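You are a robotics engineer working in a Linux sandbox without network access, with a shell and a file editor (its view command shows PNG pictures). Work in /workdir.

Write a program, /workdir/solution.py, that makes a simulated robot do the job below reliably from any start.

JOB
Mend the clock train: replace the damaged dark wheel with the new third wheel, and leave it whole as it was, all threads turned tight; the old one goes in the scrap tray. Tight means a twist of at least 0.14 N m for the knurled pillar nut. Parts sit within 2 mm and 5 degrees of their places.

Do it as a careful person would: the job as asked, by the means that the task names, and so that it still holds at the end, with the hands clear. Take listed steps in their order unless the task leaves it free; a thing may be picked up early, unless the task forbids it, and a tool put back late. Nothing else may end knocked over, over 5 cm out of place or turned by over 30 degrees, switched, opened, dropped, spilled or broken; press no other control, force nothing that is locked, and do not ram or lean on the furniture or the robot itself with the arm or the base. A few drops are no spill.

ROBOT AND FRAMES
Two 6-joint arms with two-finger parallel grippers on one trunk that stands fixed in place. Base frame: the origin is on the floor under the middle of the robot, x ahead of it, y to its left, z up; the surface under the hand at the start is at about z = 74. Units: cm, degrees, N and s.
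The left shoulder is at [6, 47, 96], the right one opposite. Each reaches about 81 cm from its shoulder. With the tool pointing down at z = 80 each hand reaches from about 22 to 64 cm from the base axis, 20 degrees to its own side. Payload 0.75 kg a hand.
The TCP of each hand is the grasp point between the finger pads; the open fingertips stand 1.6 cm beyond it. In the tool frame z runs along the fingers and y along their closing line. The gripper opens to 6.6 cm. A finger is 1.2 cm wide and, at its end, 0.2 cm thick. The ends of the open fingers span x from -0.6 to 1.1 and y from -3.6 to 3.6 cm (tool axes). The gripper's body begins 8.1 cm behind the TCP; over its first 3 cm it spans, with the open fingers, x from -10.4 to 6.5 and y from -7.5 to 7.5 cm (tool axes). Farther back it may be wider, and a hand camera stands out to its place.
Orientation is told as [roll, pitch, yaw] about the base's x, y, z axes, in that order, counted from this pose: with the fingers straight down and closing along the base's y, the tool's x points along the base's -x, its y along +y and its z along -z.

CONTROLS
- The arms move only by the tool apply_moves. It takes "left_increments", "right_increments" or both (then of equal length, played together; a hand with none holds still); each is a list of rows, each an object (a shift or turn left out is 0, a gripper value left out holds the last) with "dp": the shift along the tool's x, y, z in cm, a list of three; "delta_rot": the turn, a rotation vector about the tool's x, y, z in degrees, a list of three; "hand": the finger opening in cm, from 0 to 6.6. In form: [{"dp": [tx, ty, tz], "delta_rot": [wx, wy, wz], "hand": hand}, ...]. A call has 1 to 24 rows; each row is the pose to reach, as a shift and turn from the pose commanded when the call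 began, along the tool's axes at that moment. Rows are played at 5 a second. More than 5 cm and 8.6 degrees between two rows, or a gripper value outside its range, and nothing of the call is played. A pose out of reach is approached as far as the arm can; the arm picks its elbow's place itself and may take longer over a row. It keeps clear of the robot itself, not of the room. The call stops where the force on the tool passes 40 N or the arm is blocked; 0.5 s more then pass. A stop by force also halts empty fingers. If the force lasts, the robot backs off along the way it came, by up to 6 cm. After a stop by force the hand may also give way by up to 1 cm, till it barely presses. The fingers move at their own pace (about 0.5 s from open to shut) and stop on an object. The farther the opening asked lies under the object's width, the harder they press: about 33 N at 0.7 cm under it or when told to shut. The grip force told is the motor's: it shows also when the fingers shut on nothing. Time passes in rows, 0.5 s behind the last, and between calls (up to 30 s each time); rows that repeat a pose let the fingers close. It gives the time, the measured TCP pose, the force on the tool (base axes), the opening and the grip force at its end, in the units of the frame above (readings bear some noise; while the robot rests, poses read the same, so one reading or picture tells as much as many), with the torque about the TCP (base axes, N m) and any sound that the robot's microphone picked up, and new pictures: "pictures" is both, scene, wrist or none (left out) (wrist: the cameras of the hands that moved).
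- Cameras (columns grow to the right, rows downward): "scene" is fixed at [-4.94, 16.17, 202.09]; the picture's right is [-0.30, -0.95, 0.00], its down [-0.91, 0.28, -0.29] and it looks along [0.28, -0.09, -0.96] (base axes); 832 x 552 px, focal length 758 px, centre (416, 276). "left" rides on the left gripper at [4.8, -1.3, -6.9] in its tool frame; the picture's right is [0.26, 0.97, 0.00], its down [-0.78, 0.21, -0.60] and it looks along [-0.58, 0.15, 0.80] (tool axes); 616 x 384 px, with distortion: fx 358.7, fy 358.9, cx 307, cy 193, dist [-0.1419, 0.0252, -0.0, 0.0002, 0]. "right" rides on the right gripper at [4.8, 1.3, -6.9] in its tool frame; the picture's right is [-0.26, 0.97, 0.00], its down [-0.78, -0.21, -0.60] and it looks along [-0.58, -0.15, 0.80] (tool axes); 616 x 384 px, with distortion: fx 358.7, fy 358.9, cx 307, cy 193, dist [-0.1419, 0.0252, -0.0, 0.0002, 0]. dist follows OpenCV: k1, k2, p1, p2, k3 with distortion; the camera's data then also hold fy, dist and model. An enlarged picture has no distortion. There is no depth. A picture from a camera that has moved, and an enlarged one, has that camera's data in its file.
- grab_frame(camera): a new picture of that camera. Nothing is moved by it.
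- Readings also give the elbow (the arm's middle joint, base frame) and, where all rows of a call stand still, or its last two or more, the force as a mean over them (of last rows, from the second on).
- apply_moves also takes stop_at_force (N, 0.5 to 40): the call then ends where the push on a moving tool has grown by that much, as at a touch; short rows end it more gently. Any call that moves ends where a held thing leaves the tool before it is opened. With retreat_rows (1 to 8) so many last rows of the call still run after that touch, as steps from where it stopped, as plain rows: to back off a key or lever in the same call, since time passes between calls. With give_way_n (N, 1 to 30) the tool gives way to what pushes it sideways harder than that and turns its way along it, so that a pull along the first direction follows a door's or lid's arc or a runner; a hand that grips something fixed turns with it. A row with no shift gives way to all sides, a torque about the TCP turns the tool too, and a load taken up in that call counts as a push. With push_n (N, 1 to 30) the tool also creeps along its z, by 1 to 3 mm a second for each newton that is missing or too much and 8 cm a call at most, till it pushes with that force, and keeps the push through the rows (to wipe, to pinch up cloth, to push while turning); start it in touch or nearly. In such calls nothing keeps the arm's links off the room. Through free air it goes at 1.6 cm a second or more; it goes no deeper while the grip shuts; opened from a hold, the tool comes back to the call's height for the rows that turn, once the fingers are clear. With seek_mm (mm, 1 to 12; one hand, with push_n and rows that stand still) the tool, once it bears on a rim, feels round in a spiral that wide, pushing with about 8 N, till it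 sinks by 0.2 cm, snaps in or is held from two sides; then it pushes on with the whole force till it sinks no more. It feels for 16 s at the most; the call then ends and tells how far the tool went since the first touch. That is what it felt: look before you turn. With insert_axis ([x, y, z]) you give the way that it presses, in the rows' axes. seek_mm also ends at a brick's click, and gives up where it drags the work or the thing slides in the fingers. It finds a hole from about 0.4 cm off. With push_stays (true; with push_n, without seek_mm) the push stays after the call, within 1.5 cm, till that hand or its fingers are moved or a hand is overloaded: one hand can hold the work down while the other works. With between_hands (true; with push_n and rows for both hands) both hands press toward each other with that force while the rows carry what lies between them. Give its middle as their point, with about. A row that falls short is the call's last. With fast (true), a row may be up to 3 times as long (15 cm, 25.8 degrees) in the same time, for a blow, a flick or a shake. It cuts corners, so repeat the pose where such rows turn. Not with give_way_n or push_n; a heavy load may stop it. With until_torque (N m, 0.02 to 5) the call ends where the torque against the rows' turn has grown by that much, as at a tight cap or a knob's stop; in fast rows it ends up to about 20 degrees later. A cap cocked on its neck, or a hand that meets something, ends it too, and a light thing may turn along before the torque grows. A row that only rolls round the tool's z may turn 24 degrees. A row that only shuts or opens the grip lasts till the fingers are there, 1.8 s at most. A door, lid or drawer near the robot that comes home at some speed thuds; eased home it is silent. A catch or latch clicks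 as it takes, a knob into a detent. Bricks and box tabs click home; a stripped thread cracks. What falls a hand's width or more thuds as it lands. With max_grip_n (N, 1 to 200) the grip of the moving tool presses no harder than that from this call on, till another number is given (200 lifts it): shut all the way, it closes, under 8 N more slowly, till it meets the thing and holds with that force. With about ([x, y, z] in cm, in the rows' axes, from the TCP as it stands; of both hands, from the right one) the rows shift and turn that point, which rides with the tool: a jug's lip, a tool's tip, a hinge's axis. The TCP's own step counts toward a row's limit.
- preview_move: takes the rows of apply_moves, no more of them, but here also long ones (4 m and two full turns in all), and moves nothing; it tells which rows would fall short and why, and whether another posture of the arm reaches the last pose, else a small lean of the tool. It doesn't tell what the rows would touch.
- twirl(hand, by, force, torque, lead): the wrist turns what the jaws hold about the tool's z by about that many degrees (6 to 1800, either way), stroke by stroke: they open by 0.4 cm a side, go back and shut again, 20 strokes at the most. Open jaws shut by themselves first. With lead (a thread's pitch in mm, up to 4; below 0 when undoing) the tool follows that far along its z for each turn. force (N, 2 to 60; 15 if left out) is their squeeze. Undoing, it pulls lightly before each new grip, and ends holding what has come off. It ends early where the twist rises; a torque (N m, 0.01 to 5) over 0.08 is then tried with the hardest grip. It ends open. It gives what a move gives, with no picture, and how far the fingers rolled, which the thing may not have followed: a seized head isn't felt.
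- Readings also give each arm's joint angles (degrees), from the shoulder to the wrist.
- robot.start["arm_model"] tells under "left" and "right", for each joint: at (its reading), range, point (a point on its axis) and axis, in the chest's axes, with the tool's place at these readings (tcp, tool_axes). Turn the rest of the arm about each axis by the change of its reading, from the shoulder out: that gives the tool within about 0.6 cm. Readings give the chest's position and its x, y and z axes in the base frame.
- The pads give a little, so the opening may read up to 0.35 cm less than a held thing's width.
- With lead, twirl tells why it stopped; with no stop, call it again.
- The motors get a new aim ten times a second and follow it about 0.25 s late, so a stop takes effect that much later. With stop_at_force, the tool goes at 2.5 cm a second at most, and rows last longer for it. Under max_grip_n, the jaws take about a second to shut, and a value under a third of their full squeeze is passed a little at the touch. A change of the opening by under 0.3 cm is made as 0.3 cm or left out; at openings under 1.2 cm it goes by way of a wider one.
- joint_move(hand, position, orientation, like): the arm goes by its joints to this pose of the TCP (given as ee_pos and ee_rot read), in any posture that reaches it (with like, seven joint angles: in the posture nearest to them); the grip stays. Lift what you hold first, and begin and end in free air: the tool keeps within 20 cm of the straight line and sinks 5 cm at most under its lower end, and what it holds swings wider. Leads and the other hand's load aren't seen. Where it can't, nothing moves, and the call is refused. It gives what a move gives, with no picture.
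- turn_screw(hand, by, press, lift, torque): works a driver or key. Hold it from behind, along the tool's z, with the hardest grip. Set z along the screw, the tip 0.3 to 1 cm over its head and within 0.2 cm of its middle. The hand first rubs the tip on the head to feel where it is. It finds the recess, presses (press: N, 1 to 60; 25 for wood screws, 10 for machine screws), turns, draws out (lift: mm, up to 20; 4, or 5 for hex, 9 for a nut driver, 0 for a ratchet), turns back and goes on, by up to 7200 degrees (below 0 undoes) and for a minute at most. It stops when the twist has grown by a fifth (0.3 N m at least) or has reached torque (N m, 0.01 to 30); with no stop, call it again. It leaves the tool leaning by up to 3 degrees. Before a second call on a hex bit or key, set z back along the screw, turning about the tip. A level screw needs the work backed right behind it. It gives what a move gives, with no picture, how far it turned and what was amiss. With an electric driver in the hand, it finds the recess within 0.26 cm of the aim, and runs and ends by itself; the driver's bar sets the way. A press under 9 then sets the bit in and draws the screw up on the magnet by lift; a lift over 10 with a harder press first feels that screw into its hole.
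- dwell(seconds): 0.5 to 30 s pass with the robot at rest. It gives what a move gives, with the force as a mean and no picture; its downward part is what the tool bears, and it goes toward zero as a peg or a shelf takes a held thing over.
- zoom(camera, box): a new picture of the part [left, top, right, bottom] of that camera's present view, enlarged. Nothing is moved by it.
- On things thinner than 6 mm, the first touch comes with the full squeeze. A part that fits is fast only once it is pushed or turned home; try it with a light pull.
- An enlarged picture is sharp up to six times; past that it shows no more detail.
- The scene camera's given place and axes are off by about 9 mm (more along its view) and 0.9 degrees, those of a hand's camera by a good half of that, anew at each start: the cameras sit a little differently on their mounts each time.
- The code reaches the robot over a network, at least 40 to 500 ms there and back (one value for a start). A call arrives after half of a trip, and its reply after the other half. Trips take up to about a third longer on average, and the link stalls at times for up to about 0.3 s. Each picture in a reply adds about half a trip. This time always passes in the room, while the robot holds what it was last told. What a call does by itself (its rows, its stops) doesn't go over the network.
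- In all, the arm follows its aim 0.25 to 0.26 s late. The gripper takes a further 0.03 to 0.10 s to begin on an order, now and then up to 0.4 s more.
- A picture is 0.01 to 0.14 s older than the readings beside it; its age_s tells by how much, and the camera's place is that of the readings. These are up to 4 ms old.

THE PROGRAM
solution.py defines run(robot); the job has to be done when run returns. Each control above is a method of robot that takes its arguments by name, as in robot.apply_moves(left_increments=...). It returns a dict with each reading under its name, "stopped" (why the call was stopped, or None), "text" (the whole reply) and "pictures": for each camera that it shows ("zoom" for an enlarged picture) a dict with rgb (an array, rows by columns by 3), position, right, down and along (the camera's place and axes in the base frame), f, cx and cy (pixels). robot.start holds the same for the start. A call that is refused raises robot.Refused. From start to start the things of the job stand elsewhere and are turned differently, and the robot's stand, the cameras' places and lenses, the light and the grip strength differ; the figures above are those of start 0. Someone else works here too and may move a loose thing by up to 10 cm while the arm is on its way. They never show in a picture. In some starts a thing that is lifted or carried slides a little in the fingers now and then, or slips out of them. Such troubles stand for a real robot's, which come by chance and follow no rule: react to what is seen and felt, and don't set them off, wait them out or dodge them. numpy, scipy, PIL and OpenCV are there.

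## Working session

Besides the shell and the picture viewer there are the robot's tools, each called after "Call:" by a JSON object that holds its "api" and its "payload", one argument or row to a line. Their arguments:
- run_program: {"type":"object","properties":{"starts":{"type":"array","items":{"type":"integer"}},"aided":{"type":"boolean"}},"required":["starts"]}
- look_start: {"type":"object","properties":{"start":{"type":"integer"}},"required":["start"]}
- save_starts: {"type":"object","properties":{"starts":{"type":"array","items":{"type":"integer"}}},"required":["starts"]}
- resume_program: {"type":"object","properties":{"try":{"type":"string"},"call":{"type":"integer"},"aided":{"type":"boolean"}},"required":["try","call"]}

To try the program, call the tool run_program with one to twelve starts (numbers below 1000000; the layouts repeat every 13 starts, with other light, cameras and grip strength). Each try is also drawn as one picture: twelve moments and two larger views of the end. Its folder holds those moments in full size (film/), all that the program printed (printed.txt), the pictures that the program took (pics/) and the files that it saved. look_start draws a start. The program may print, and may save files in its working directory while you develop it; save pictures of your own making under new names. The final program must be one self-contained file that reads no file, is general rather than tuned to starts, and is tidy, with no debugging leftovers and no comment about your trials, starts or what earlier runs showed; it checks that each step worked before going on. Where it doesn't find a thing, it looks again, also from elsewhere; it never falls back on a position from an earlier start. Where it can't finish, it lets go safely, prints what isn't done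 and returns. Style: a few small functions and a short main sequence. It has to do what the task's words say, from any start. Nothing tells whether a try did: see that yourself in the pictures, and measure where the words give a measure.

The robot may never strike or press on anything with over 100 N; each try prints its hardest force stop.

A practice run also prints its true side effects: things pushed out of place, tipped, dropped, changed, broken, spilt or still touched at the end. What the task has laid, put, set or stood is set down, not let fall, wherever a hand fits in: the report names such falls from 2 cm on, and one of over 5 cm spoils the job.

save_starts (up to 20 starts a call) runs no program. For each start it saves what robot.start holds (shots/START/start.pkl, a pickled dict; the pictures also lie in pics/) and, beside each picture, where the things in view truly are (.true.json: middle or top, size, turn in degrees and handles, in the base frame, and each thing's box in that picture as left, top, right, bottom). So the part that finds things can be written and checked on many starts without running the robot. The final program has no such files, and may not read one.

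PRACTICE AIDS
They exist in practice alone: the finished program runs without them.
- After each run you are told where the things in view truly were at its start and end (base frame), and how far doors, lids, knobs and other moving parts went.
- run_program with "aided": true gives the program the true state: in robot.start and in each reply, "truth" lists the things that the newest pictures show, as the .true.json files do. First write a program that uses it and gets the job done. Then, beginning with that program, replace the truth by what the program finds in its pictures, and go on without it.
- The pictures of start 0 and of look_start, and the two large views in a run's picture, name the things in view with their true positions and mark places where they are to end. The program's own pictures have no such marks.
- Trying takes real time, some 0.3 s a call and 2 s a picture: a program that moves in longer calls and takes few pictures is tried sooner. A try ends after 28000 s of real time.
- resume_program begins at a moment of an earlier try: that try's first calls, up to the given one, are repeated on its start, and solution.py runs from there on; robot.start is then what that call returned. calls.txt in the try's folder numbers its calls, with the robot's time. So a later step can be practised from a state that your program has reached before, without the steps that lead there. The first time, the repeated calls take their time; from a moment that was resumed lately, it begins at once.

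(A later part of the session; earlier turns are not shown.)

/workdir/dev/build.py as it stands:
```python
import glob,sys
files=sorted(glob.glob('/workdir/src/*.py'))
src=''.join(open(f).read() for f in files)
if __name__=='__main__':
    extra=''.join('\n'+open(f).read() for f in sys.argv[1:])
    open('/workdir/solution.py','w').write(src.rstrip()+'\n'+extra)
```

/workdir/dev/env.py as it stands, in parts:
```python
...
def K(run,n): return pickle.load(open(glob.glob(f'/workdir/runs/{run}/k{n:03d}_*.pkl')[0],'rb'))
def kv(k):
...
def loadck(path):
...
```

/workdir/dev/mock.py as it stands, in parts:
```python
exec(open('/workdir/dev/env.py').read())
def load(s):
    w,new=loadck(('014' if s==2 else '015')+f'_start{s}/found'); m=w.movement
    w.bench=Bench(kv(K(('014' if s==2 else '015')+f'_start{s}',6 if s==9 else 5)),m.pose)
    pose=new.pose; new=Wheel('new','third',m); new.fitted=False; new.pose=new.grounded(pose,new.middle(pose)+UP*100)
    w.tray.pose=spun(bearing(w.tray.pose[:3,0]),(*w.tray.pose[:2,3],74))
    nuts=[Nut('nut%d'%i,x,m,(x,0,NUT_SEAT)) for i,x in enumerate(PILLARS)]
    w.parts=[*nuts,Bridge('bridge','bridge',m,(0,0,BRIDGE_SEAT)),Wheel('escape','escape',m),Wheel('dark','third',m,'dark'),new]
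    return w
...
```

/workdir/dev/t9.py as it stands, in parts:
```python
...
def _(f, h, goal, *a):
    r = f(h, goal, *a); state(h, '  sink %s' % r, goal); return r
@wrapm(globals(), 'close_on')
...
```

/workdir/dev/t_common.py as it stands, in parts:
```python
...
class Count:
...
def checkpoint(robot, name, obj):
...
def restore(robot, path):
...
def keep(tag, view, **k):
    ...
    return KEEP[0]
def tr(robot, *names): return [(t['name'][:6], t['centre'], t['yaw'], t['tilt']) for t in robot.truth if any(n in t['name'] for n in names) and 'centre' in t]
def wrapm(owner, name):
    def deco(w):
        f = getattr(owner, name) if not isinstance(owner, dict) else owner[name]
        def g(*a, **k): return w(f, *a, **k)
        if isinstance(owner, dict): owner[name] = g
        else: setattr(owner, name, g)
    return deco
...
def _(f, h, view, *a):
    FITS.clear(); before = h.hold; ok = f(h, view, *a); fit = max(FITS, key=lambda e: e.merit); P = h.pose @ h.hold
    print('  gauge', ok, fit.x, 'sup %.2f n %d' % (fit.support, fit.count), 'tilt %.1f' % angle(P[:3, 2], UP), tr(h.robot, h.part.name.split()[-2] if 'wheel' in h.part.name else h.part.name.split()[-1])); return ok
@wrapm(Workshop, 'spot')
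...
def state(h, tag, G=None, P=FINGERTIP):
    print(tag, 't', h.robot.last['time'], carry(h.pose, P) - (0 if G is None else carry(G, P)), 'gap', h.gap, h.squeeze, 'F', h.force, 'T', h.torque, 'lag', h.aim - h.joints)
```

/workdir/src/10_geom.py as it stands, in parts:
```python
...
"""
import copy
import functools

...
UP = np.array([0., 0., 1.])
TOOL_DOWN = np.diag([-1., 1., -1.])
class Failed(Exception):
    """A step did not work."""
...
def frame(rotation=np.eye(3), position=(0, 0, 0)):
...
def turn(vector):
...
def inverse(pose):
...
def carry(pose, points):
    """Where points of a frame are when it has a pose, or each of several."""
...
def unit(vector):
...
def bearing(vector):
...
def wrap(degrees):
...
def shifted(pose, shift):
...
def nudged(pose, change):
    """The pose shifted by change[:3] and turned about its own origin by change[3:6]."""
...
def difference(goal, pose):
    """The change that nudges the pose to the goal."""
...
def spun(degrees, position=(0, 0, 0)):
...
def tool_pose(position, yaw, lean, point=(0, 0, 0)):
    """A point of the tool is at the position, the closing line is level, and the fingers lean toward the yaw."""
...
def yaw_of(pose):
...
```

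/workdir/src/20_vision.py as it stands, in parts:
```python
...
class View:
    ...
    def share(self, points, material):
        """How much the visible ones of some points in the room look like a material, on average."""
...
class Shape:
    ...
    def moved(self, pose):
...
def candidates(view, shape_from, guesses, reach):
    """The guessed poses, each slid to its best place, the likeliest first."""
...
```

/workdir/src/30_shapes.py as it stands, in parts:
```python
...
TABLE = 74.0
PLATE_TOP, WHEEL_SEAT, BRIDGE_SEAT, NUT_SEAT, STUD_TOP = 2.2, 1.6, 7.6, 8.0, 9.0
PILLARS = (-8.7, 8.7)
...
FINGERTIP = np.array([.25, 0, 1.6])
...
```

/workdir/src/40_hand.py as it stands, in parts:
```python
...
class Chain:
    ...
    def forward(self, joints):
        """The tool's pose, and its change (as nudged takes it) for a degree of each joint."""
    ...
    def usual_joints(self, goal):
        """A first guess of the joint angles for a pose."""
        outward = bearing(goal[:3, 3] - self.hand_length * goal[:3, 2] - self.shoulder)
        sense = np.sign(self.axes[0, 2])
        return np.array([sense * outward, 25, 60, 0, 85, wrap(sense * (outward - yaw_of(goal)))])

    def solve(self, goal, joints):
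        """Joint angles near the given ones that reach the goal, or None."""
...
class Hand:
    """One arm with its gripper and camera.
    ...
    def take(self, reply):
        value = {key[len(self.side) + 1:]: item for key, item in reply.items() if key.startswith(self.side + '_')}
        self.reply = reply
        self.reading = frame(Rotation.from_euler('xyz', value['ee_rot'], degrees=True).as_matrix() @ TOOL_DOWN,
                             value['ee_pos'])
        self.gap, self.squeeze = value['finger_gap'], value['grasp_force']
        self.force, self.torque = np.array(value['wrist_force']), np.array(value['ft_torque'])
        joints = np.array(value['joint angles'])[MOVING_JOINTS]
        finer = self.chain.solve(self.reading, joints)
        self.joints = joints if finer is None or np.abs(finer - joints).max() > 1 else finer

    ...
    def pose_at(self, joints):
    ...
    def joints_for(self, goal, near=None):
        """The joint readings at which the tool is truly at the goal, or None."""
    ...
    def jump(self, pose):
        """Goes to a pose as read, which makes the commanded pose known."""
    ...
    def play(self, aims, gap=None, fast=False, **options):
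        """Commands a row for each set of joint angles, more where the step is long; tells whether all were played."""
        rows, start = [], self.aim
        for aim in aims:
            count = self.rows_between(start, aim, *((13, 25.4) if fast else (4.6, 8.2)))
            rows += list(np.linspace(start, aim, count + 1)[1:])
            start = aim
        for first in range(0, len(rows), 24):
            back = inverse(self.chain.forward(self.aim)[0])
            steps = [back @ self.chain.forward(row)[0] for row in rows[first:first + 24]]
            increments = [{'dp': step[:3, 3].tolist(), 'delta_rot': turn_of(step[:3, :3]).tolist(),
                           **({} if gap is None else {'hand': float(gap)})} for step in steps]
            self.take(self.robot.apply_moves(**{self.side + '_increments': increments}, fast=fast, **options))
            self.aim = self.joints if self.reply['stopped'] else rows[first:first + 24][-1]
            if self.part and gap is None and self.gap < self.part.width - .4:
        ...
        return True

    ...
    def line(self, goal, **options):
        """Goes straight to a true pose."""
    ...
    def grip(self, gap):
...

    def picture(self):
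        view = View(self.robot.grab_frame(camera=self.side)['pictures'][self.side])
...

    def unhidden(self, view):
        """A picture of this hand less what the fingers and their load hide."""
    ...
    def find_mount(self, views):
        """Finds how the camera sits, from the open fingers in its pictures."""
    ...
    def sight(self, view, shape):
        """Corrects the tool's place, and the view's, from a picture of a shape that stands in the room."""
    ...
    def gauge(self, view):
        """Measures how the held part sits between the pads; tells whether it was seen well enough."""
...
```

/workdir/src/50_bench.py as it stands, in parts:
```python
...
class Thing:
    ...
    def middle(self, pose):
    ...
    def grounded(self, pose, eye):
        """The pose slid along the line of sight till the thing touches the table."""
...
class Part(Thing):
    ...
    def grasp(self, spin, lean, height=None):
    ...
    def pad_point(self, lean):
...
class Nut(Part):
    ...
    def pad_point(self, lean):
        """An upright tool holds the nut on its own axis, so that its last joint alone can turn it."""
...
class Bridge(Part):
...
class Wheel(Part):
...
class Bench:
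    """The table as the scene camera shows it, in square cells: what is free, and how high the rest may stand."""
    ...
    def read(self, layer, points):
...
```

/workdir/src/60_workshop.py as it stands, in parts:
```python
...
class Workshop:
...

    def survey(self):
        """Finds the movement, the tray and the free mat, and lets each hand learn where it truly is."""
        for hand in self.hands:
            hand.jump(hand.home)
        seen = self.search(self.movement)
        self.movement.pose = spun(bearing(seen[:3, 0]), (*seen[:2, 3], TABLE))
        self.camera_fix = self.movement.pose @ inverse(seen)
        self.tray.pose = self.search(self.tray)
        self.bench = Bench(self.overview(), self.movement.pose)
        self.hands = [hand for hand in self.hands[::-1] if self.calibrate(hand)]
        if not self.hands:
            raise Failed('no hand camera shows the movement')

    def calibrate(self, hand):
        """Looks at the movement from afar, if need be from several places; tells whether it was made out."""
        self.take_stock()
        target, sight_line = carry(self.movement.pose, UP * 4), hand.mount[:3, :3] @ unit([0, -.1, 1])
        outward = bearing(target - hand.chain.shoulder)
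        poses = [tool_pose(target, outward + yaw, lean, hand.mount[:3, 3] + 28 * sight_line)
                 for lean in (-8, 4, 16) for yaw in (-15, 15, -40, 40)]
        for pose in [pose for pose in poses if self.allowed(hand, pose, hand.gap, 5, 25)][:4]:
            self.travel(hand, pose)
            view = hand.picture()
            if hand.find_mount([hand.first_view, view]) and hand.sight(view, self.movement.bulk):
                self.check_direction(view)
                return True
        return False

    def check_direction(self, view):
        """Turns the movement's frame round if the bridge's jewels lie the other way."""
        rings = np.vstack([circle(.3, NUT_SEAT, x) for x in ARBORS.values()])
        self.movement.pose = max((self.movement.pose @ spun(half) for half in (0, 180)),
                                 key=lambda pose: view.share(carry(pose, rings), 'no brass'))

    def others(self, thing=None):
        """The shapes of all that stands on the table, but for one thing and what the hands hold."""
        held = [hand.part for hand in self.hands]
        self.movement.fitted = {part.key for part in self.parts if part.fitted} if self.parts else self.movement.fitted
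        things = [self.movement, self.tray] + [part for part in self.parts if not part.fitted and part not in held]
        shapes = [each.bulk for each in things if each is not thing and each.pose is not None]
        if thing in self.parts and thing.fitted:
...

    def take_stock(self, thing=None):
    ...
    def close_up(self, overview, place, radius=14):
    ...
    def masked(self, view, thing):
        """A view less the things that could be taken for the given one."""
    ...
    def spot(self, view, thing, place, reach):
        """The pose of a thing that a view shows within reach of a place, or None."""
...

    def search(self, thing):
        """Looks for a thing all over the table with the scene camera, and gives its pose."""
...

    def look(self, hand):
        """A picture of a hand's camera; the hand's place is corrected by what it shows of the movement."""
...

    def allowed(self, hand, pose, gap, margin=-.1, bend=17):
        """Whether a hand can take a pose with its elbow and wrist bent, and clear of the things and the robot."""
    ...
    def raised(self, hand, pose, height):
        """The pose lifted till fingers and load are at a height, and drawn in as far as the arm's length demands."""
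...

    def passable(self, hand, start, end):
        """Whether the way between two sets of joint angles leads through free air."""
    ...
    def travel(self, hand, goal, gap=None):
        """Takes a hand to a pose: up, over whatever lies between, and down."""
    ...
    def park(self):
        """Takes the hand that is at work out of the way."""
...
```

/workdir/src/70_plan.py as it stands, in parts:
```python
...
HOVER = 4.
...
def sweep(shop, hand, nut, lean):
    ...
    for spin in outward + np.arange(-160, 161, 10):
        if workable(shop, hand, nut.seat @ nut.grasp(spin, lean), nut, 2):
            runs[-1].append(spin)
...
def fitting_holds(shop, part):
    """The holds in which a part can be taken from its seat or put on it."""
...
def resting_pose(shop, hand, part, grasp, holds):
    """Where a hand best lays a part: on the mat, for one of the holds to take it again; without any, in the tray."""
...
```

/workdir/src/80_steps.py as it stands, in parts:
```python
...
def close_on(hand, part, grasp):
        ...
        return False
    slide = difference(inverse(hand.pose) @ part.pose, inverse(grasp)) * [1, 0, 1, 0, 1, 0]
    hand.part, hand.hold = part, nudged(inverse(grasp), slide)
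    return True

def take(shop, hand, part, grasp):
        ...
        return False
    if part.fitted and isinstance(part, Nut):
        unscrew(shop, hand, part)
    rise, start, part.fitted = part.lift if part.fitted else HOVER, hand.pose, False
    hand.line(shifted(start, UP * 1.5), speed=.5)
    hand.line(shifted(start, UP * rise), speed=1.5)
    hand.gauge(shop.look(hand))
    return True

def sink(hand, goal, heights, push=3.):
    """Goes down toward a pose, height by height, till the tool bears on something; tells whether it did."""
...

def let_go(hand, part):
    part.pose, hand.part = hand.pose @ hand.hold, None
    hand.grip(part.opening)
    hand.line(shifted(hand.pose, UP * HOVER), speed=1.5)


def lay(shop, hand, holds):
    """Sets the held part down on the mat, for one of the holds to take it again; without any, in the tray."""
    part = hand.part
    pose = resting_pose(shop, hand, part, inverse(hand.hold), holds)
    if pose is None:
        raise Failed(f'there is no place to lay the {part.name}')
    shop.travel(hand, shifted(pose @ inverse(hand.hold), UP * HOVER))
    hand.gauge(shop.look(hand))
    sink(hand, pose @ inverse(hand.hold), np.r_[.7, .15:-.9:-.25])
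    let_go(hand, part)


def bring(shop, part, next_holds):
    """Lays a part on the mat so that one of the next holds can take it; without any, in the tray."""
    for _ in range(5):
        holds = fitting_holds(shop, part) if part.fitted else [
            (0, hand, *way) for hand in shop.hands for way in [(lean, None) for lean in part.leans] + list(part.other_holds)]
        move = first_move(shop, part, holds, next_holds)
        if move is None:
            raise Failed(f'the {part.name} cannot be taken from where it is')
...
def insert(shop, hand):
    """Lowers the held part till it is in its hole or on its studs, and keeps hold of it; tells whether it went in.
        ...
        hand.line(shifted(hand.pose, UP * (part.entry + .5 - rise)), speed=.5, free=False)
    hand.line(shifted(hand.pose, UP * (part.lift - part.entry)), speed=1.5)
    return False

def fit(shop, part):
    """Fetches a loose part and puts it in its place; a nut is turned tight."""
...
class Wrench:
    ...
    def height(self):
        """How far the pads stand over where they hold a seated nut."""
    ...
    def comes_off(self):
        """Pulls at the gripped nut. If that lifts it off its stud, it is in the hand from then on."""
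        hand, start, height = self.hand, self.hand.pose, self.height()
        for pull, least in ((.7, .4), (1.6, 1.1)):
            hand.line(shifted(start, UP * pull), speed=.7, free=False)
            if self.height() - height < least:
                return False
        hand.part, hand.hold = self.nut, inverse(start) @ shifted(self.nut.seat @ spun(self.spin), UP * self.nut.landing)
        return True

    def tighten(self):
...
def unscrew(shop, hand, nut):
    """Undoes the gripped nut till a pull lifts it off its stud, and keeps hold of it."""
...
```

```bash
cd /workdir && python3 - <<'E'
p='src/60_workshop.py'; s=open(p).read()
i=s.index('    def survey(self):'); j=s.index('    def check_direction')
s=s[:i]+'''    def survey(self):
        """Finds the movement, the tray and the free mat, and lets each hand learn where it truly is."""
        for hand in self.hands:
            hand.jump(hand.home)
        self.bench = Bench(self.overview(), spun(90, (*np.mean(self.SEARCH_PLACES, 0), TABLE)))
        seen = self.search(self.movement)
        self.movement.pose = spun(bearing(seen[:3, 0]), (*seen[:2, 3], TABLE))
        self.camera_fix = self.movement.pose @ inverse(seen)
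        self.tray.pose = self.search(self.tray)
        self.bench = Bench(self.overview(), self.movement.pose)
        self.hands = [hand for hand in self.hands[::-1] if self.calibrate(hand)]
        if not self.hands:
            raise Failed('no hand camera shows the movement')

    def viewpoints(self, hand, target):
        """The poses from which a hand's camera sees a point from afar."""
        self.take_stock()
        point = hand.mount[:3, 3] + 28 * hand.mount[:3, :3] @ unit([0, -.1, 1])
        poses = [tool_pose(target, bearing(target - hand.chain.shoulder) + yaw, lean, point)
                 for lean in (-8, 4, 16) for yaw in (-15, 15, -40, 40)]
        return [pose for pose in poses if self.allowed(hand, pose, hand.gap, 5, 25)]

    def calibrate(self, hand):
        """Looks at the movement, if need be from several places; tells whether it was made out."""
        for pose in self.viewpoints(hand, carry(self.movement.pose, UP * 4))[:4]:
            self.travel(hand, pose)
            view = hand.picture()
            if hand.find_mount([hand.first_view, view]) and hand.sight(view, self.movement.bulk):
                self.check_direction(view)
                return True
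        return False

'''+s[j:]
i=s.index('    def search(self, thing):'); j=s.index('    def look(self, hand):')
s=s[:i]+'''    def outlooks(self):
        """The scene camera's view, then the hands' from place to place; each with its places and a closer look."""
        overview = self.overview()
        yield overview, self.SEARCH_PLACES, lambda place: self.close_up(overview, place)
        for place in self.SEARCH_PLACES:
            options = [(hand, pose) for hand in self.hands for pose in self.viewpoints(hand, np.r_[place, TABLE])[:1]]
            if options:
                hand, pose = min(options, key=lambda option: abs(option[0].chain.shoulder[1] - place[1]))
                self.travel(hand, pose)
                view = hand.unhidden(hand.picture())
                yield view, [place], lambda _: view

    def search(self, thing):
        """Looks for a thing all over the table, and gives its pose."""
        for view, places, closer in self.outlooks():
            guesses, tried = [pose for place in places for pose in thing.guesses(place)], []
            for pose in candidates(self.masked(view, thing), thing.shape, guesses, 13):
                place = thing.middle(pose)
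                if len(tried) < len(places) + 1 and all(np.linalg.norm(place - other) > 3 for other in tried):
                    tried.append(place)
                    found = self.spot(closer(place), thing, place, 3)
                    if found is not None:
                        return found
        raise Failed(f'the {thing.name} is nowhere to be seen')

    def review(self):
        """Finds the tray and the loose parts anew, in case they were moved."""
        view = self.overview()
        for thing in [self.tray] + self.loose_parts():
            place = thing.middle(thing.pose)
            seen = self.spot(self.close_up(view, place), thing, place, 2)
            thing.pose = self.search(thing) if seen is None else seen

'''+s[j:]
s=s.replace('''    def others(self, thing=None):
        """The shapes of all that stands on the table, but for one thing and what the hands hold."""
        held = [hand.part for hand in self.hands]
''','''    def loose_parts(self):
        return [part for part in self.parts if not part.fitted and all(hand.part is not part for hand in self.hands)]

    def others(self, thing=None):
        """The shapes of all that stands on the table, but for one thing and what the hands hold."""
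''').replace('''        things = [self.movement, self.tray] + [part for part in self.parts if not part.fitted and part not in held]
''','''        things = [self.movement, self.tray] + self.loose_parts()
''')
open(p,'w').write(s)

p='src/40_hand.py'; s=open(p).read()
s=s.replace('''    def picture(self):''','''    def seize(self, part, grasp):
        """Notes that the fingers have shut on a part, which they were to take with a grasp."""
        slide = difference(inverse(self.pose) @ part.pose, inverse(grasp)) * [1, 0, 1, 0, 1, 0]
        self.part, self.hold = part, nudged(inverse(grasp), slide)

    def picture(self):''')
open(p,'w').write(s)

p='src/80_steps.py'; s=open(p).read()
s=s.replace('''    slide = difference(inverse(hand.pose) @ part.pose, inverse(grasp)) * [1, 0, 1, 0, 1, 0]
    hand.part, hand.hold = part, nudged(inverse(grasp), slide)
''','''    hand.seize(part, grasp)
''')
s=s.replace('''        hand, start, height = self.hand, self.hand.pose, self.height()
        for pull, least in ((.7, .4), (1.6, 1.1)):
            hand.line(shifted(start, UP * pull), speed=.7, free=False)
            if self.height() - height < least:
                return False
        hand.part, hand.hold = self.nut, inverse(start) @ shifted(self.nut.seat @ spun(self.spin), UP * self.nut.landing)
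        return True
''','''        hand, nut, start, height = self.hand, self.nut, self.hand.pose, self.height()
        for pull, least in ((.7, .4), (1.6, 1.1)):
            hand.line(shifted(start, UP * pull), speed=.7, free=False)
            if self.height() - height < least:
                return False
        nut.pose = shifted(nut.seat, UP * (nut.landing + self.height() - height))
        hand.seize(nut, nut.grasp(self.spin, self.lean))
        return True
''')
i=s.index('def lay(shop, hand, holds):'); j=s.index('def bring(')
s=s[:i]+'''def lay(shop, hand, holds):
    """Sets the held part down on the mat, for one of the holds to take it again; without any, in the tray."""
    part = hand.part
    for last_try in (False, False, True):
        pose = resting_pose(shop, hand, part, inverse(hand.hold), holds)
        if pose is None:
            raise Failed(f'there is no place to lay the {part.name}')
        shop.travel(hand, shifted(pose @ inverse(hand.hold), UP * HOVER))
        view = shop.look(hand)
        hand.gauge(view)
        ground = spun(bearing(pose[:3, 0]), np.r_[part.middle(pose)[:2], TABLE])
        if last_try or hand.unhidden(view).share(carry(ground, part.footprint), 'mat' if holds else 'red') > .85:
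            break
        shop.review()
    sink(hand, pose @ inverse(hand.hold), np.r_[.7, .15:-.9:-.25])
    let_go(hand, part)


'''+s[j:]
open(p,'w').write(s)

open('src/90_main.py','w').write('''

# ---------------------------------------------------------------- the job

def list_parts(shop):
    """The nuts, the bridge, the escape wheel and the damaged wheel in the order in which they come out; the new wheel."""
    movement = shop.movement
    shop.parts = [Nut(f'{end} pillar nut', x, movement, (x, 0, NUT_SEAT)) for end, x in zip(('first', 'second'), PILLARS)]
    shop.parts += [Bridge('train bridge', 'bridge', movement, (0, 0, BRIDGE_SEAT)), Wheel('escape wheel', 'escape', movement),
                   Wheel('damaged wheel', 'third', movement, 'dark'), Wheel('new wheel', 'third', movement)]
    new = shop.parts[-1]
    new.fitted, new.pose = False, None
    new.pose = shop.search(new)
    return shop.parts


def take_out(shop, part):
    bring(shop, part, fitting_holds(shop, part))


def scrap(shop, part):
    """Lays a part in the tray and looks whether it is there."""
    for _ in range(3):
        bring(shop, part, None)
        shop.review()
        if np.all(np.abs(carry(inverse(shop.tray.pose), part.middle(part.pose))[:2]) < 5):
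            return
    raise Failed(f'the {part.name} does not stay in the tray')


def back_off(shop):
    """Opens the hand that is at work, and lifts it clear."""
    hand = shop.busy
    hand.part = None
    hand.grip(max(hand.gap + 1, 2) if hand.gap < 3 else hand.gap)
    hand.line(shop.raised(hand, hand.pose, 86), speed=1.5, free=False)


def persist(shop, step, part):
    """Does a step; where the part slips away, finds it again and begins anew."""
    for _ in range(3):
        try:
            return step(shop, part)
        except Lost as trouble:
            print(f'Trying again: {trouble}.')
            back_off(shop)
            part.fitted = False
            try:
                part.pose = shop.search(part)
            except Failed:
                part.fitted, part.pose = True, part.seat
    raise Failed(f'the {part.name} keeps slipping away')


def leave_off(shop):
    """Lays down what is held, and takes the hand out of the way."""
    hand = shop.busy
    if hand and hand.part:
        hand.line(shop.raised(hand, hand.pose, 86), speed=1.5, free=False)
        lay(shop, hand, [(0, hand, lean, None) for lean in hand.part.leans])
    elif hand:
        back_off(shop)
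    shop.park()


def run(robot):
    shop, undone = Workshop(robot), ['find the parts and mend the train']
    try:
        shop.survey()
        first_nut, second_nut, bridge, escape, damaged, new = list_parts(shop)
        steps = [(take_out, part) for part in (first_nut, second_nut, bridge, escape)] + [(scrap, damaged)]
        steps += [(fit, part) for part in (new, escape, bridge, second_nut, first_nut)]
        undone = [f'{step.__name__.replace("_", " ")} the {part.name}' for step, part in steps]
        for step, part in steps:
            persist(shop, step, part)
            undone.pop(0)
        shop.park()
    except (Failed, robot.Refused) as trouble:
        print(f'Stopped: {trouble}. Not done: {", ".join(undone) or "park the hand"}.')
        with contextlib.suppress(Failed, robot.Refused):
            leave_off(shop)
''')
p='src/10_geom.py'; s=open(p).read()
s=s.replace("import copy\n","import contextlib\nimport copy\n"); open(p,'w').write(s)
E
cat > dev/fake.py <<'E'
"""Offline run of the whole program on a kinematic fake robot (no pictures)."""
exec(open('/workdir/dev/env.py').read())
import traceback
class Fake:
    class Refused(Exception): pass
    def __init__(s): s.t=0; s.n=0
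    def reply(s,h,gap,stopped=None,F=0,T=0):
        P=h.chain.forward(h.q)[0]; p=h.side+'_'
        return {p+'ee_pos':P[:3,3],p+'ee_rot':Rotation.from_matrix(P[:3,:3]@TOOL_DOWN).as_euler('xyz',degrees=True),p+'finger_gap':gap,p+'grasp_force':0,p+'wrist_force':[0,0,F],p+'ft_torque':[0,0,T],p+'joint angles':np.insert(h.q,2,0),'stopped':stopped}
    def apply_moves(s,left_increments=None,right_increments=None,fast=False,until_torque=None):
        rows=left_increments or right_increments; h=[h for h in s.w.hands if h.side==('left' if left_increments else 'right')][0]
        A=h.chain.forward(h.aim)[0]; q=h.aim; s.t+=.2*len(rows)+.7; s.n+=1; prev=np.eye(4); y0=yaw_of(h.pose); dy=0
        for r in rows:
            S=frame(turn(r['delta_rot']),r['dp']); d=difference(S,prev); prev=S
            assert np.linalg.norm(d[:3])<(15 if fast else 5) and np.linalg.norm(d[3:])<(25.8 if fast else 8.6),d
            q=h.chain.solve(A@S,q); assert q is not None
            y1=yaw_of(h.pose_at(q)); dy+=wrap(y1-y0); y0=y1
        h.q=q; gap=rows[-1].get('hand',h.gap); tip=carry(h.pose_at(q),FINGERTIP); T=0; stop=None
        if 'hand' in rows[-1]:
            near=min(s.w.parts,key=lambda p:np.linalg.norm(p.middle(p.pose)-tip)+9*(p.name=='new wheel' and s.w.parts[4].fitted)) if s.w.parts else None
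            nuts=[p for p in s.w.parts[:2] if np.linalg.norm(p.middle(p.seat)-tip)<2]
            if nuts and nuts[0].fitted or nuts and h.part is None: near=nuts[0]
            gap=max(gap,near.width-.07) if near else gap
            if nuts and gap<2.2:
                n=nuts[0]; n.u=min(max(getattr(n,'u',0)+dy/360,0),6.1)
                if n.u==0 and dy<0: T=.31; stop='torque' if until_torque else None
        elif h.part is None and 2<gap<2.2:
            n=[p for p in s.w.parts[:2] if np.linalg.norm(p.middle(p.seat)-tip)<3]
            if n and n[0].u<6.1: h.q=h.joints
        F=0
        if h.part and h.part.name!='x':
            P=h.pose_at(q)@h.hold; low=carry(P,h.part.feet)[:,2].min()
            if low<74.0: F=6
            if isinstance(h.part,Nut) and not h.part.fitted and np.linalg.norm((P-h.part.seat)[:2,3])<1:
                top=1.0 if np.linalg.norm((P-h.part.seat)[:2,3])>.1 else .65; r=P[2,3]-h.part.seat[2,3]
                if r<top: F=6; h.q=h.joints_for(shifted(h.pose_at(q),UP*(top-r)),q)
        return s.reply(h,gap,stop,F,T)
Hand.picture=lambda h: type('V',(),dict(share=lambda *a:1))(); Hand.sight=lambda *a:True; Hand.gauge=lambda *a:True; Hand.unhidden=lambda h,v:v; Hand.note_lag=lambda *a:None
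Workshop.spot=lambda w,v,t,p,r:t.pose; Workshop.review=lambda w:w.park(); Workshop.survey=lambda w:None
def load(s):
    r=('014' if s==2 else '015')+f'_start{s}'; w,new=loadck(r+'/found'); m=w.movement
    w.bench=Bench(kv(K(r,6 if s==9 else 5)),m.pose); w.parts=[]
    w.tray.pose=spun(bearing(w.tray.pose[:3,0]),(*w.tray.pose[:2,3],74))
    def search(w,t): return t.grounded(new.pose,t.middle(new.pose)+UP*100)
    Workshop.search=search; f=Fake(); f.w=w; w.robot=f
    for h in w.hands: h.robot=f; h.lag*=0; h.aim=h.q=h.joints; h.home=tool_pose(h.chain.shoulder+(38,0,13),0,0)
    return w,f
W=Workshop; P0=persist
def persist(w,step,p):
    t=w.robot.t; P0(w,step,p); out.append(f'{w.busy.side[0] if w.busy else "-"}{w.robot.t-t:.0f}')
for s in [int(a) for a in sys.argv[1:]] or range(13):
    Workshop=W; w,f=load(s); Workshop=lambda r:w; out=[]; t=time.time()
    try: run(f)
    except Exception: traceback.print_exc(limit=-4)
    print(s,'sim %.0f calls %d cpu %.0f'%(f.t,f.n,time.time()-t),*out,flush=True)
E
timeout 550 python3 dev/fake.py 7 0 2 2>&1 | tail -30
```

```text
7 sim 598 calls 278 cpu 12 r123 r83 r18 r25 -31 r34 r32 r28 r84 r136
0 sim 553 calls 249 cpu 13 l84 r89 l25 l21 -34 l53 l28 l29 r91 l91
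2 sim 654 calls 327 cpu 11 r145 r83 r18 r21 -30 r60 r29 r30 r84 r150
```

```bash
cd /workdir && timeout 570 python3 dev/fake.py 1 3 4 5 6 8 9 10 11 12 2>&1 | tail -30
```

```text
1 sim 533 calls 237 cpu 12 l84 r89 l25 l21 -34 r29 l33 l29 r91 l91
3 sim 591 calls 289 cpu 10 r129 r84 r18 r22 -30 r29 r28 r30 r84 r134
4 sim 532 calls 236 cpu 13 l84 r89 l25 l24 -37 l26 l30 l29 r89 l91
5 sim 507 calls 230 cpu 13 l85 r89 r19 r22 -28 l26 r33 r29 r84 r87
6 sim 534 calls 236 cpu 13 l84 r89 l25 l22 -34 r29 l33 l30 r91 l90
8 sim 608 calls 284 cpu 11 r120 r83 r18 r24 -29 r53 r28 r29 r84 r136
Stopped: a place is out of the right arm's reach. Not done: take out the first pillar nut, take out the second pillar nut, take out the train bridge, take out the escape wheel, scrap the damaged wheel, fit the new wheel, fit the escape wheel, fit the train bridge, fit the second pillar nut, fit the first pillar nut.
9 sim 126 calls 49 cpu 3
Stopped: a place is out of the right arm's reach. Not done: take out the first pillar nut, take out the second pillar nut, take out the train bridge, take out the escape wheel, scrap the damaged wheel, fit the new wheel, fit the escape wheel, fit the train bridge, fit the second pillar nut, fit the first pillar nut.
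10 sim 134 calls 61 cpu 2
11 sim 546 calls 242 cpu 15 l84 r89 l26 l24 -36 l32 r32 l34 r90 l91
12 sim 548 calls 248 cpu 15 l84 r89 l26 l21 -34 l47 l29 l29 r91 l91
```

```bash
cd /workdir && python3 - <<'E'
p='src/60_workshop.py'; s=open(p).read()
s=s.replace('''    def passable(self''','''    def lift(self, hand, by):
        hand.line(self.raised(hand, shifted(hand.pose, UP * by), TABLE), speed=1.5)

    def passable(self''')
open(p,'w').write(s)
p='src/80_steps.py'; s=open(p).read()
s=s.replace('''    if part.fitted and isinstance(part, Nut):
        unscrew(shop, hand, part)
    rise, start, part.fitted = part.lift if part.fitted else HOVER, hand.pose, False
    hand.line(shifted(start, UP * 1.5), speed=.5)
    hand.line(shifted(start, UP * rise), speed=1.5)
    hand.gauge''','''    if part.fitted and isinstance(part, Nut):
        unscrew(shop, hand, part)
    else:
        hand.line(shifted(hand.pose, UP * 1.5), speed=.5)
        shop.lift(hand, (part.lift if part.fitted else HOVER) - 1.5)
    part.fitted = False
    hand.gauge''')
s=s.replace("def let_go(hand, part):","def let_go(shop, hand, part):").replace("let_go(hand, part)","let_go(shop, hand, part)").replace("    hand.line(shifted(hand.pose, UP * HOVER), speed=1.5)\n","    shop.lift(hand, HOVER)\n")
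s=s.replace("    hand.line(shifted(hand.pose, UP * (part.lift - part.entry)), speed=1.5)\n","    shop.lift(hand, part.lift - part.entry)\n")
s=s.replace("((.7, .4), (1.6, 1.1))","((.7, .4), (1.5, 1))")
open(p,'w').write(s)
p='src/70_plan.py'; s=open(p).read()
s=s.replace("nut.grasp(spin, lean), nut, 2):","nut.grasp(spin, lean), nut, 2.2):")
open(p,'w').write(s)
E
timeout 570 python3 dev/fake.py 2 3 7 8 9 10 2>&1 | tail -30 | cut -c1-200
```

```text
2 sim 648 calls 323 cpu 13 r142 r80 r18 r21 -30 r60 r29 r30 r84 r150
3 sim 586 calls 285 cpu 11 r127 r81 r18 r22 -30 r29 r28 r30 r84 r134
7 sim 592 calls 274 cpu 12 r121 r80 r18 r25 -31 r34 r32 r28 r84 r136
8 sim 602 calls 280 cpu 11 r117 r80 r18 r24 -29 r53 r28 r29 r84 r136
9 sim 577 calls 263 cpu 11 r118 r80 r18 r23 -31 r36 r27 r30 r84 r126
10 sim 615 calls 300 cpu 11 r127 r80 r18 r21 -30 r59 r29 r30 r84 r134
```

```bash
cd /workdir && python3 - <<'E'
p='dev/t_common.py'; s=open(p).read()
s=s.replace("print('  gauge', ok, fit.x,","print('  gauge', ok, difference(h.hold, before), 'at', h.hold[:3, 3],")
s=s.replace("h.part.name.split()[-2] if 'wheel' in h.part.name else h.part.name.split()[-1])); return ok","*short(h.part))); return ok")
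s=s.replace("def wrapm(","def short(p): return {'new': ['third'], 'damaged': ['damaged'], 'escape': ['escape'], 'train': ['bridge']}.get(p.name.split()[0], ['nut'])\ndef wrapm(")
s=s.replace("return [(t['name'][:6], t['centre'], t['yaw'], t['tilt'])","return [(*t['centre'], t['yaw'], t['tilt'])")
s=s.replace("'F', h.force, 'T', h.torque, 'lag', h.aim - h.joints)","'F', h.force, 'T', h.torque)")
s=s.replace("r = f(h, goal, *a); state(h, '  sink %s' % r, goal); return r","r = f(h, goal, *a); state(h, '  sink %s' % r, goal, h.hold[:3, 3]); return r")
s+='''@wrapm(globals(), 'peck')
def _(f, w, h, seat):
    r = f(w, h, seat); v = h.picture(); n = keep('peck', v, side=h.side, pose=h.pose, mount=h.mount, gap=h.gap, hold=h.hold, part=h.part.name, seat=seat, truth=h.robot.truth)
    print(' PECK k%d' % n, 'aim', carry(inverse(h.part.seat), seat[:3, 3]), 'is', carry(inverse(h.part.seat), (h.pose @ h.hold)[:3, 3]), 'rise %.2f' % r, tr(h.robot, *short(h.part))); return r
@wrapm(Hand, 'settle')
def _(f, h, goal, point=FINGERTIP, **k):
    t = h.robot.last['time']; r = f(h, goal, point, **k); print('  settle', r, carry(h.pose, point) - carry(goal, point), difference(h.pose, goal)[3:], 'dt %.1f' % (h.robot.last['time'] - t)); return r
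@wrapm(Wrench, 'stroke')
def _(f, s, *a, **k):
    h = s.hand; b = s.height() - s.rise; off = carry(inverse(s.pose(s.spin, s.rise)) @ h.pose, s.nut.pad_point(s.lean)) - s.nut.pad_point(s.lean)
    try: return f(s, *a, **k)
    finally: print('   stroke t', h.robot.last['time'], 'turns %.2f rise %.2f before %.2f after %.2f' % (s.turns, s.rise, b, s.height() - s.rise), off[:2], 'F', h.force, 'Tz', h.torque[2], h.gap, h.squeeze)
@wrapm(Wrench, 'comes_off')
def _(f, s):
    b = s.height(); r = f(s); print('   pull', r, '%.2f' % (s.height() - b), s.hand.force); return r
@wrapm(Wrench, 'tighten')
def _(f, s):
    r = f(s); s.hand.picture(); print('   tighten', r, tr(s.hand.robot, 'nut')); return r
@wrapm(globals(), 'persist')
def _(f, w, step, part):
    print('==', step.__name__, part.name, 't', w.robot.last['time'], time.strftime('%H:%M')); f(w, step, part); checkpoint(w.robot, '%s%d' % (step.__name__, w.parts.index(part)), w)
@wrapm(globals(), 'fetch')
def _(f, w, part):
    h = w.busy if w.busy and w.busy.part is part else f(w, part); checkpoint(w.robot, 'held%d' % w.parts.index(part), w); return h
main = run
def go_on(robot, path, steps):
    w = restore(robot, path)
    for step, i in steps: persist(w, step, w.parts[i])
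    w.park()
FITS_ALL = [(fit, i) for i in (5, 3, 2, 1, 0)]
'''
open(p,'w').write(s)
E
cat > dev/t11.py <<'E'
def run(robot):
    robot = Count(robot)
    if robot.start['time'] > 1: return go_on(robot, '016_start7/new_held', FITS_ALL)
    main(robot)
E
python3 dev/build.py dev/t_common.py dev/t11.py; python3 -c "import solution"
```

```text
(no output)
```

Call:
{"api": "resume_program", "payload": {
  "try": "016_start7",
  "call": 167,
  "aided": true
}}

```text
start 7: the program crashed; ended at 910 s after 398 calls; force stops 0; side effects: ct nut0 is still touched; picture: runs/018_start7/film.png
truly, at the start (base frame, cm): spring barrel middle [50.7, -10.8, 78.9], turned -135.0 degrees; centre wheel middle [48.1, -13.5, 78.9], turned -135.0 degrees; third wheel middle [42.4, -2.4, 75.7], turned -130.0 degrees; escape wheel middle [43.8, -17.8, 78.9], turned -135.0 degrees; train bridge middle [47.7, -13.8, 81.8], turned -135.0 degrees; knurled pillar nut middle [53.9, -7.6, 82.7], turned -135.0 degrees; knurled pillar nut middle [41.6, -19.9, 82.7], turned -135.0 degrees; damaged dark wheel middle [45.8, -15.8, 78.9], turned -135.0 degrees; scrap top [36.9, -27.3, 74.4], turned 47.0 degrees; scrap tray middle [36.9, -27.3, 75.2], turned 47.0 degrees; wheel block middle [59.4, 1.4, 75.0], turned -135.0 degrees; leaflet middle [73.2, -25.6, 87.3], turned -136.0 degrees; sweep hand middle [66.5, 23.3, 76.1], turned -135.0 degrees
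truly, at the end (base frame, cm): spring barrel middle [50.7, -10.8, 78.9], turned -135.0 degrees; centre wheel middle [48.1, -13.5, 78.9], turned -135.0 degrees; third wheel middle [45.8, -15.8, 78.9], turned 24.0 degrees; escape wheel middle [43.8, -17.8, 78.9], turned 163.0 degrees; train bridge middle [47.7, -13.8, 81.8], turned -135.0 degrees; knurled pillar nut middle [54.1, -7.4, 86.2], turned -129.0 degrees; knurled pillar nut middle [41.6, -19.9, 82.7], turned 51.0 degrees; damaged dark wheel middle [36.7, -27.2, 76.1], turned -174.0 degrees; scrap top [36.9, -27.3, 74.4], turned 47.0 degrees; wheel block middle [59.4, 1.4, 75.0], turned -135.0 degrees; leaflet middle [73.3, -25.6, 87.3], turned -136.0 degrees; scrap tray middle [36.9, -27.3, 75.2], turned 47.0 degrees; sweep hand middle [66.5, 23.3, 76.1], turned -135.0 degrees; long clock hand middle [70.6, 27.0, 76.0], turned -135.0 degrees; glazed clock bezel middle [85.9, 19.4, 74.7], turned -135.0 degrees; hands board middle [73.3, 29.9, 75.0], turned -135.0 degrees
ettle True [-0.01  0.01  0.05] [-0.24  0.07  0.06] dt 3.5
 PECK k78 aim [0.31 0.08 0.07] is [0.17 0.26 1.15] rise 1.08 [(54.4, -7.6, 83.7, -128.0, 1), (41.6, -19.9, 82.7, 51.0, 0)]
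  sight k79 r t 890.0 True [-0.01  0.01 -0.01  0.06  0.02 -0.03] sup 0.82 n 63 sd [0.06 0.05 0.06]
  gauge True [ 0.    0.   -0.   -0.01  0.09  0.01] at [0.89 0.1  1.4 ] sup 0.92 n 59 tilt 0.2 [(54.7, -7.2, 84.1, -128.0, 0), (41.6, -19.9, 82.7, 51.0, 0)]
  settle True [ 0.02  0.   -0.04] [0.11 0.11 0.  ] dt 1.4
 PECK k80 aim [-0.13  0.08  0.07] is [-0.39  0.15  1.06] rise 0.99 [(54.7, -7.2, 83.6, -128.0, 1), (41.6, -19.9, 82.7, 51.0, 0)]
  sight k81 r t 899.6 True [-0.   -0.02 -0.02 -0.03 -0.    0.02] sup 0.74 n 61 sd [0.05 0.04 0.05]
  gauge True [ 0.03  0.   -0.03  0.02  0.41  0.  ] at [0.91 0.1  1.38] sup 0.88 n 55 tilt 0.5 [(54.0, -7.6, 84.1, -128.0, 0), (41.6, -19.9, 82.7, 51.0, 0)]
  settle True [ 0.02 -0.04  0.06] [-0.29 -0.16 -0.09] dt 1.4
 PECK k82 aim [ 0.31 -0.12  0.07] is [ 0.34 -0.13  1.11] rise 1.04 [(54.0, -7.5, 83.6, -129.0, 2), (41.6, -19.9, 82.7, 51.0, 0)]
Traceback (most recent call last):
  File "solution.py", line 1740, in run
    if robot.start['time'] > 1: return go_on(robot, '016_start7/new_held', FITS_ALL)
                                       ~~~~~^^^^^^^^^^^^^^^^^^^^^^^^^^^^^^^^^^^^^^^^
  File "solution.py", line 1734, in go_on
    for step, i in steps: persist(w, step, w.parts[i])
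                          ~~~~~~~^^^^^^^^^^^^^^^^^^^^^
  File "solution.py", line 1681, in g
    def g(*a, **k): return w(f, *a, **k)
                           ~^^^^^^^^^^^^
  File "solution.py", line 1727, in _
    print('==', step.__name__, part.name, 't', w.robot.last['time'], time.strftime('%H:%M')); f(w, step, part); checkpoint(w.robot, '%s%d' % (step.__name__, w.parts.index(part)), w)
                                                                                              ~^^^^^^^^^^^^^^^
  File "solution.py", line 1605, in persist
    return step(shop, part)
  File "solution.py", line 1464, in fit
    lay(shop, hand, fitting_holds(shop, part))
    ~~~^^^^^^^^^^^^^^^^^^^^^^^^^^^^^^^^^^^^^^^
  File "solution.py", line 1376, in lay
    raise Failed(f'there is no place to lay the {part.name}')
<run_path>.Failed: there is no place to lay the pillar nut
```

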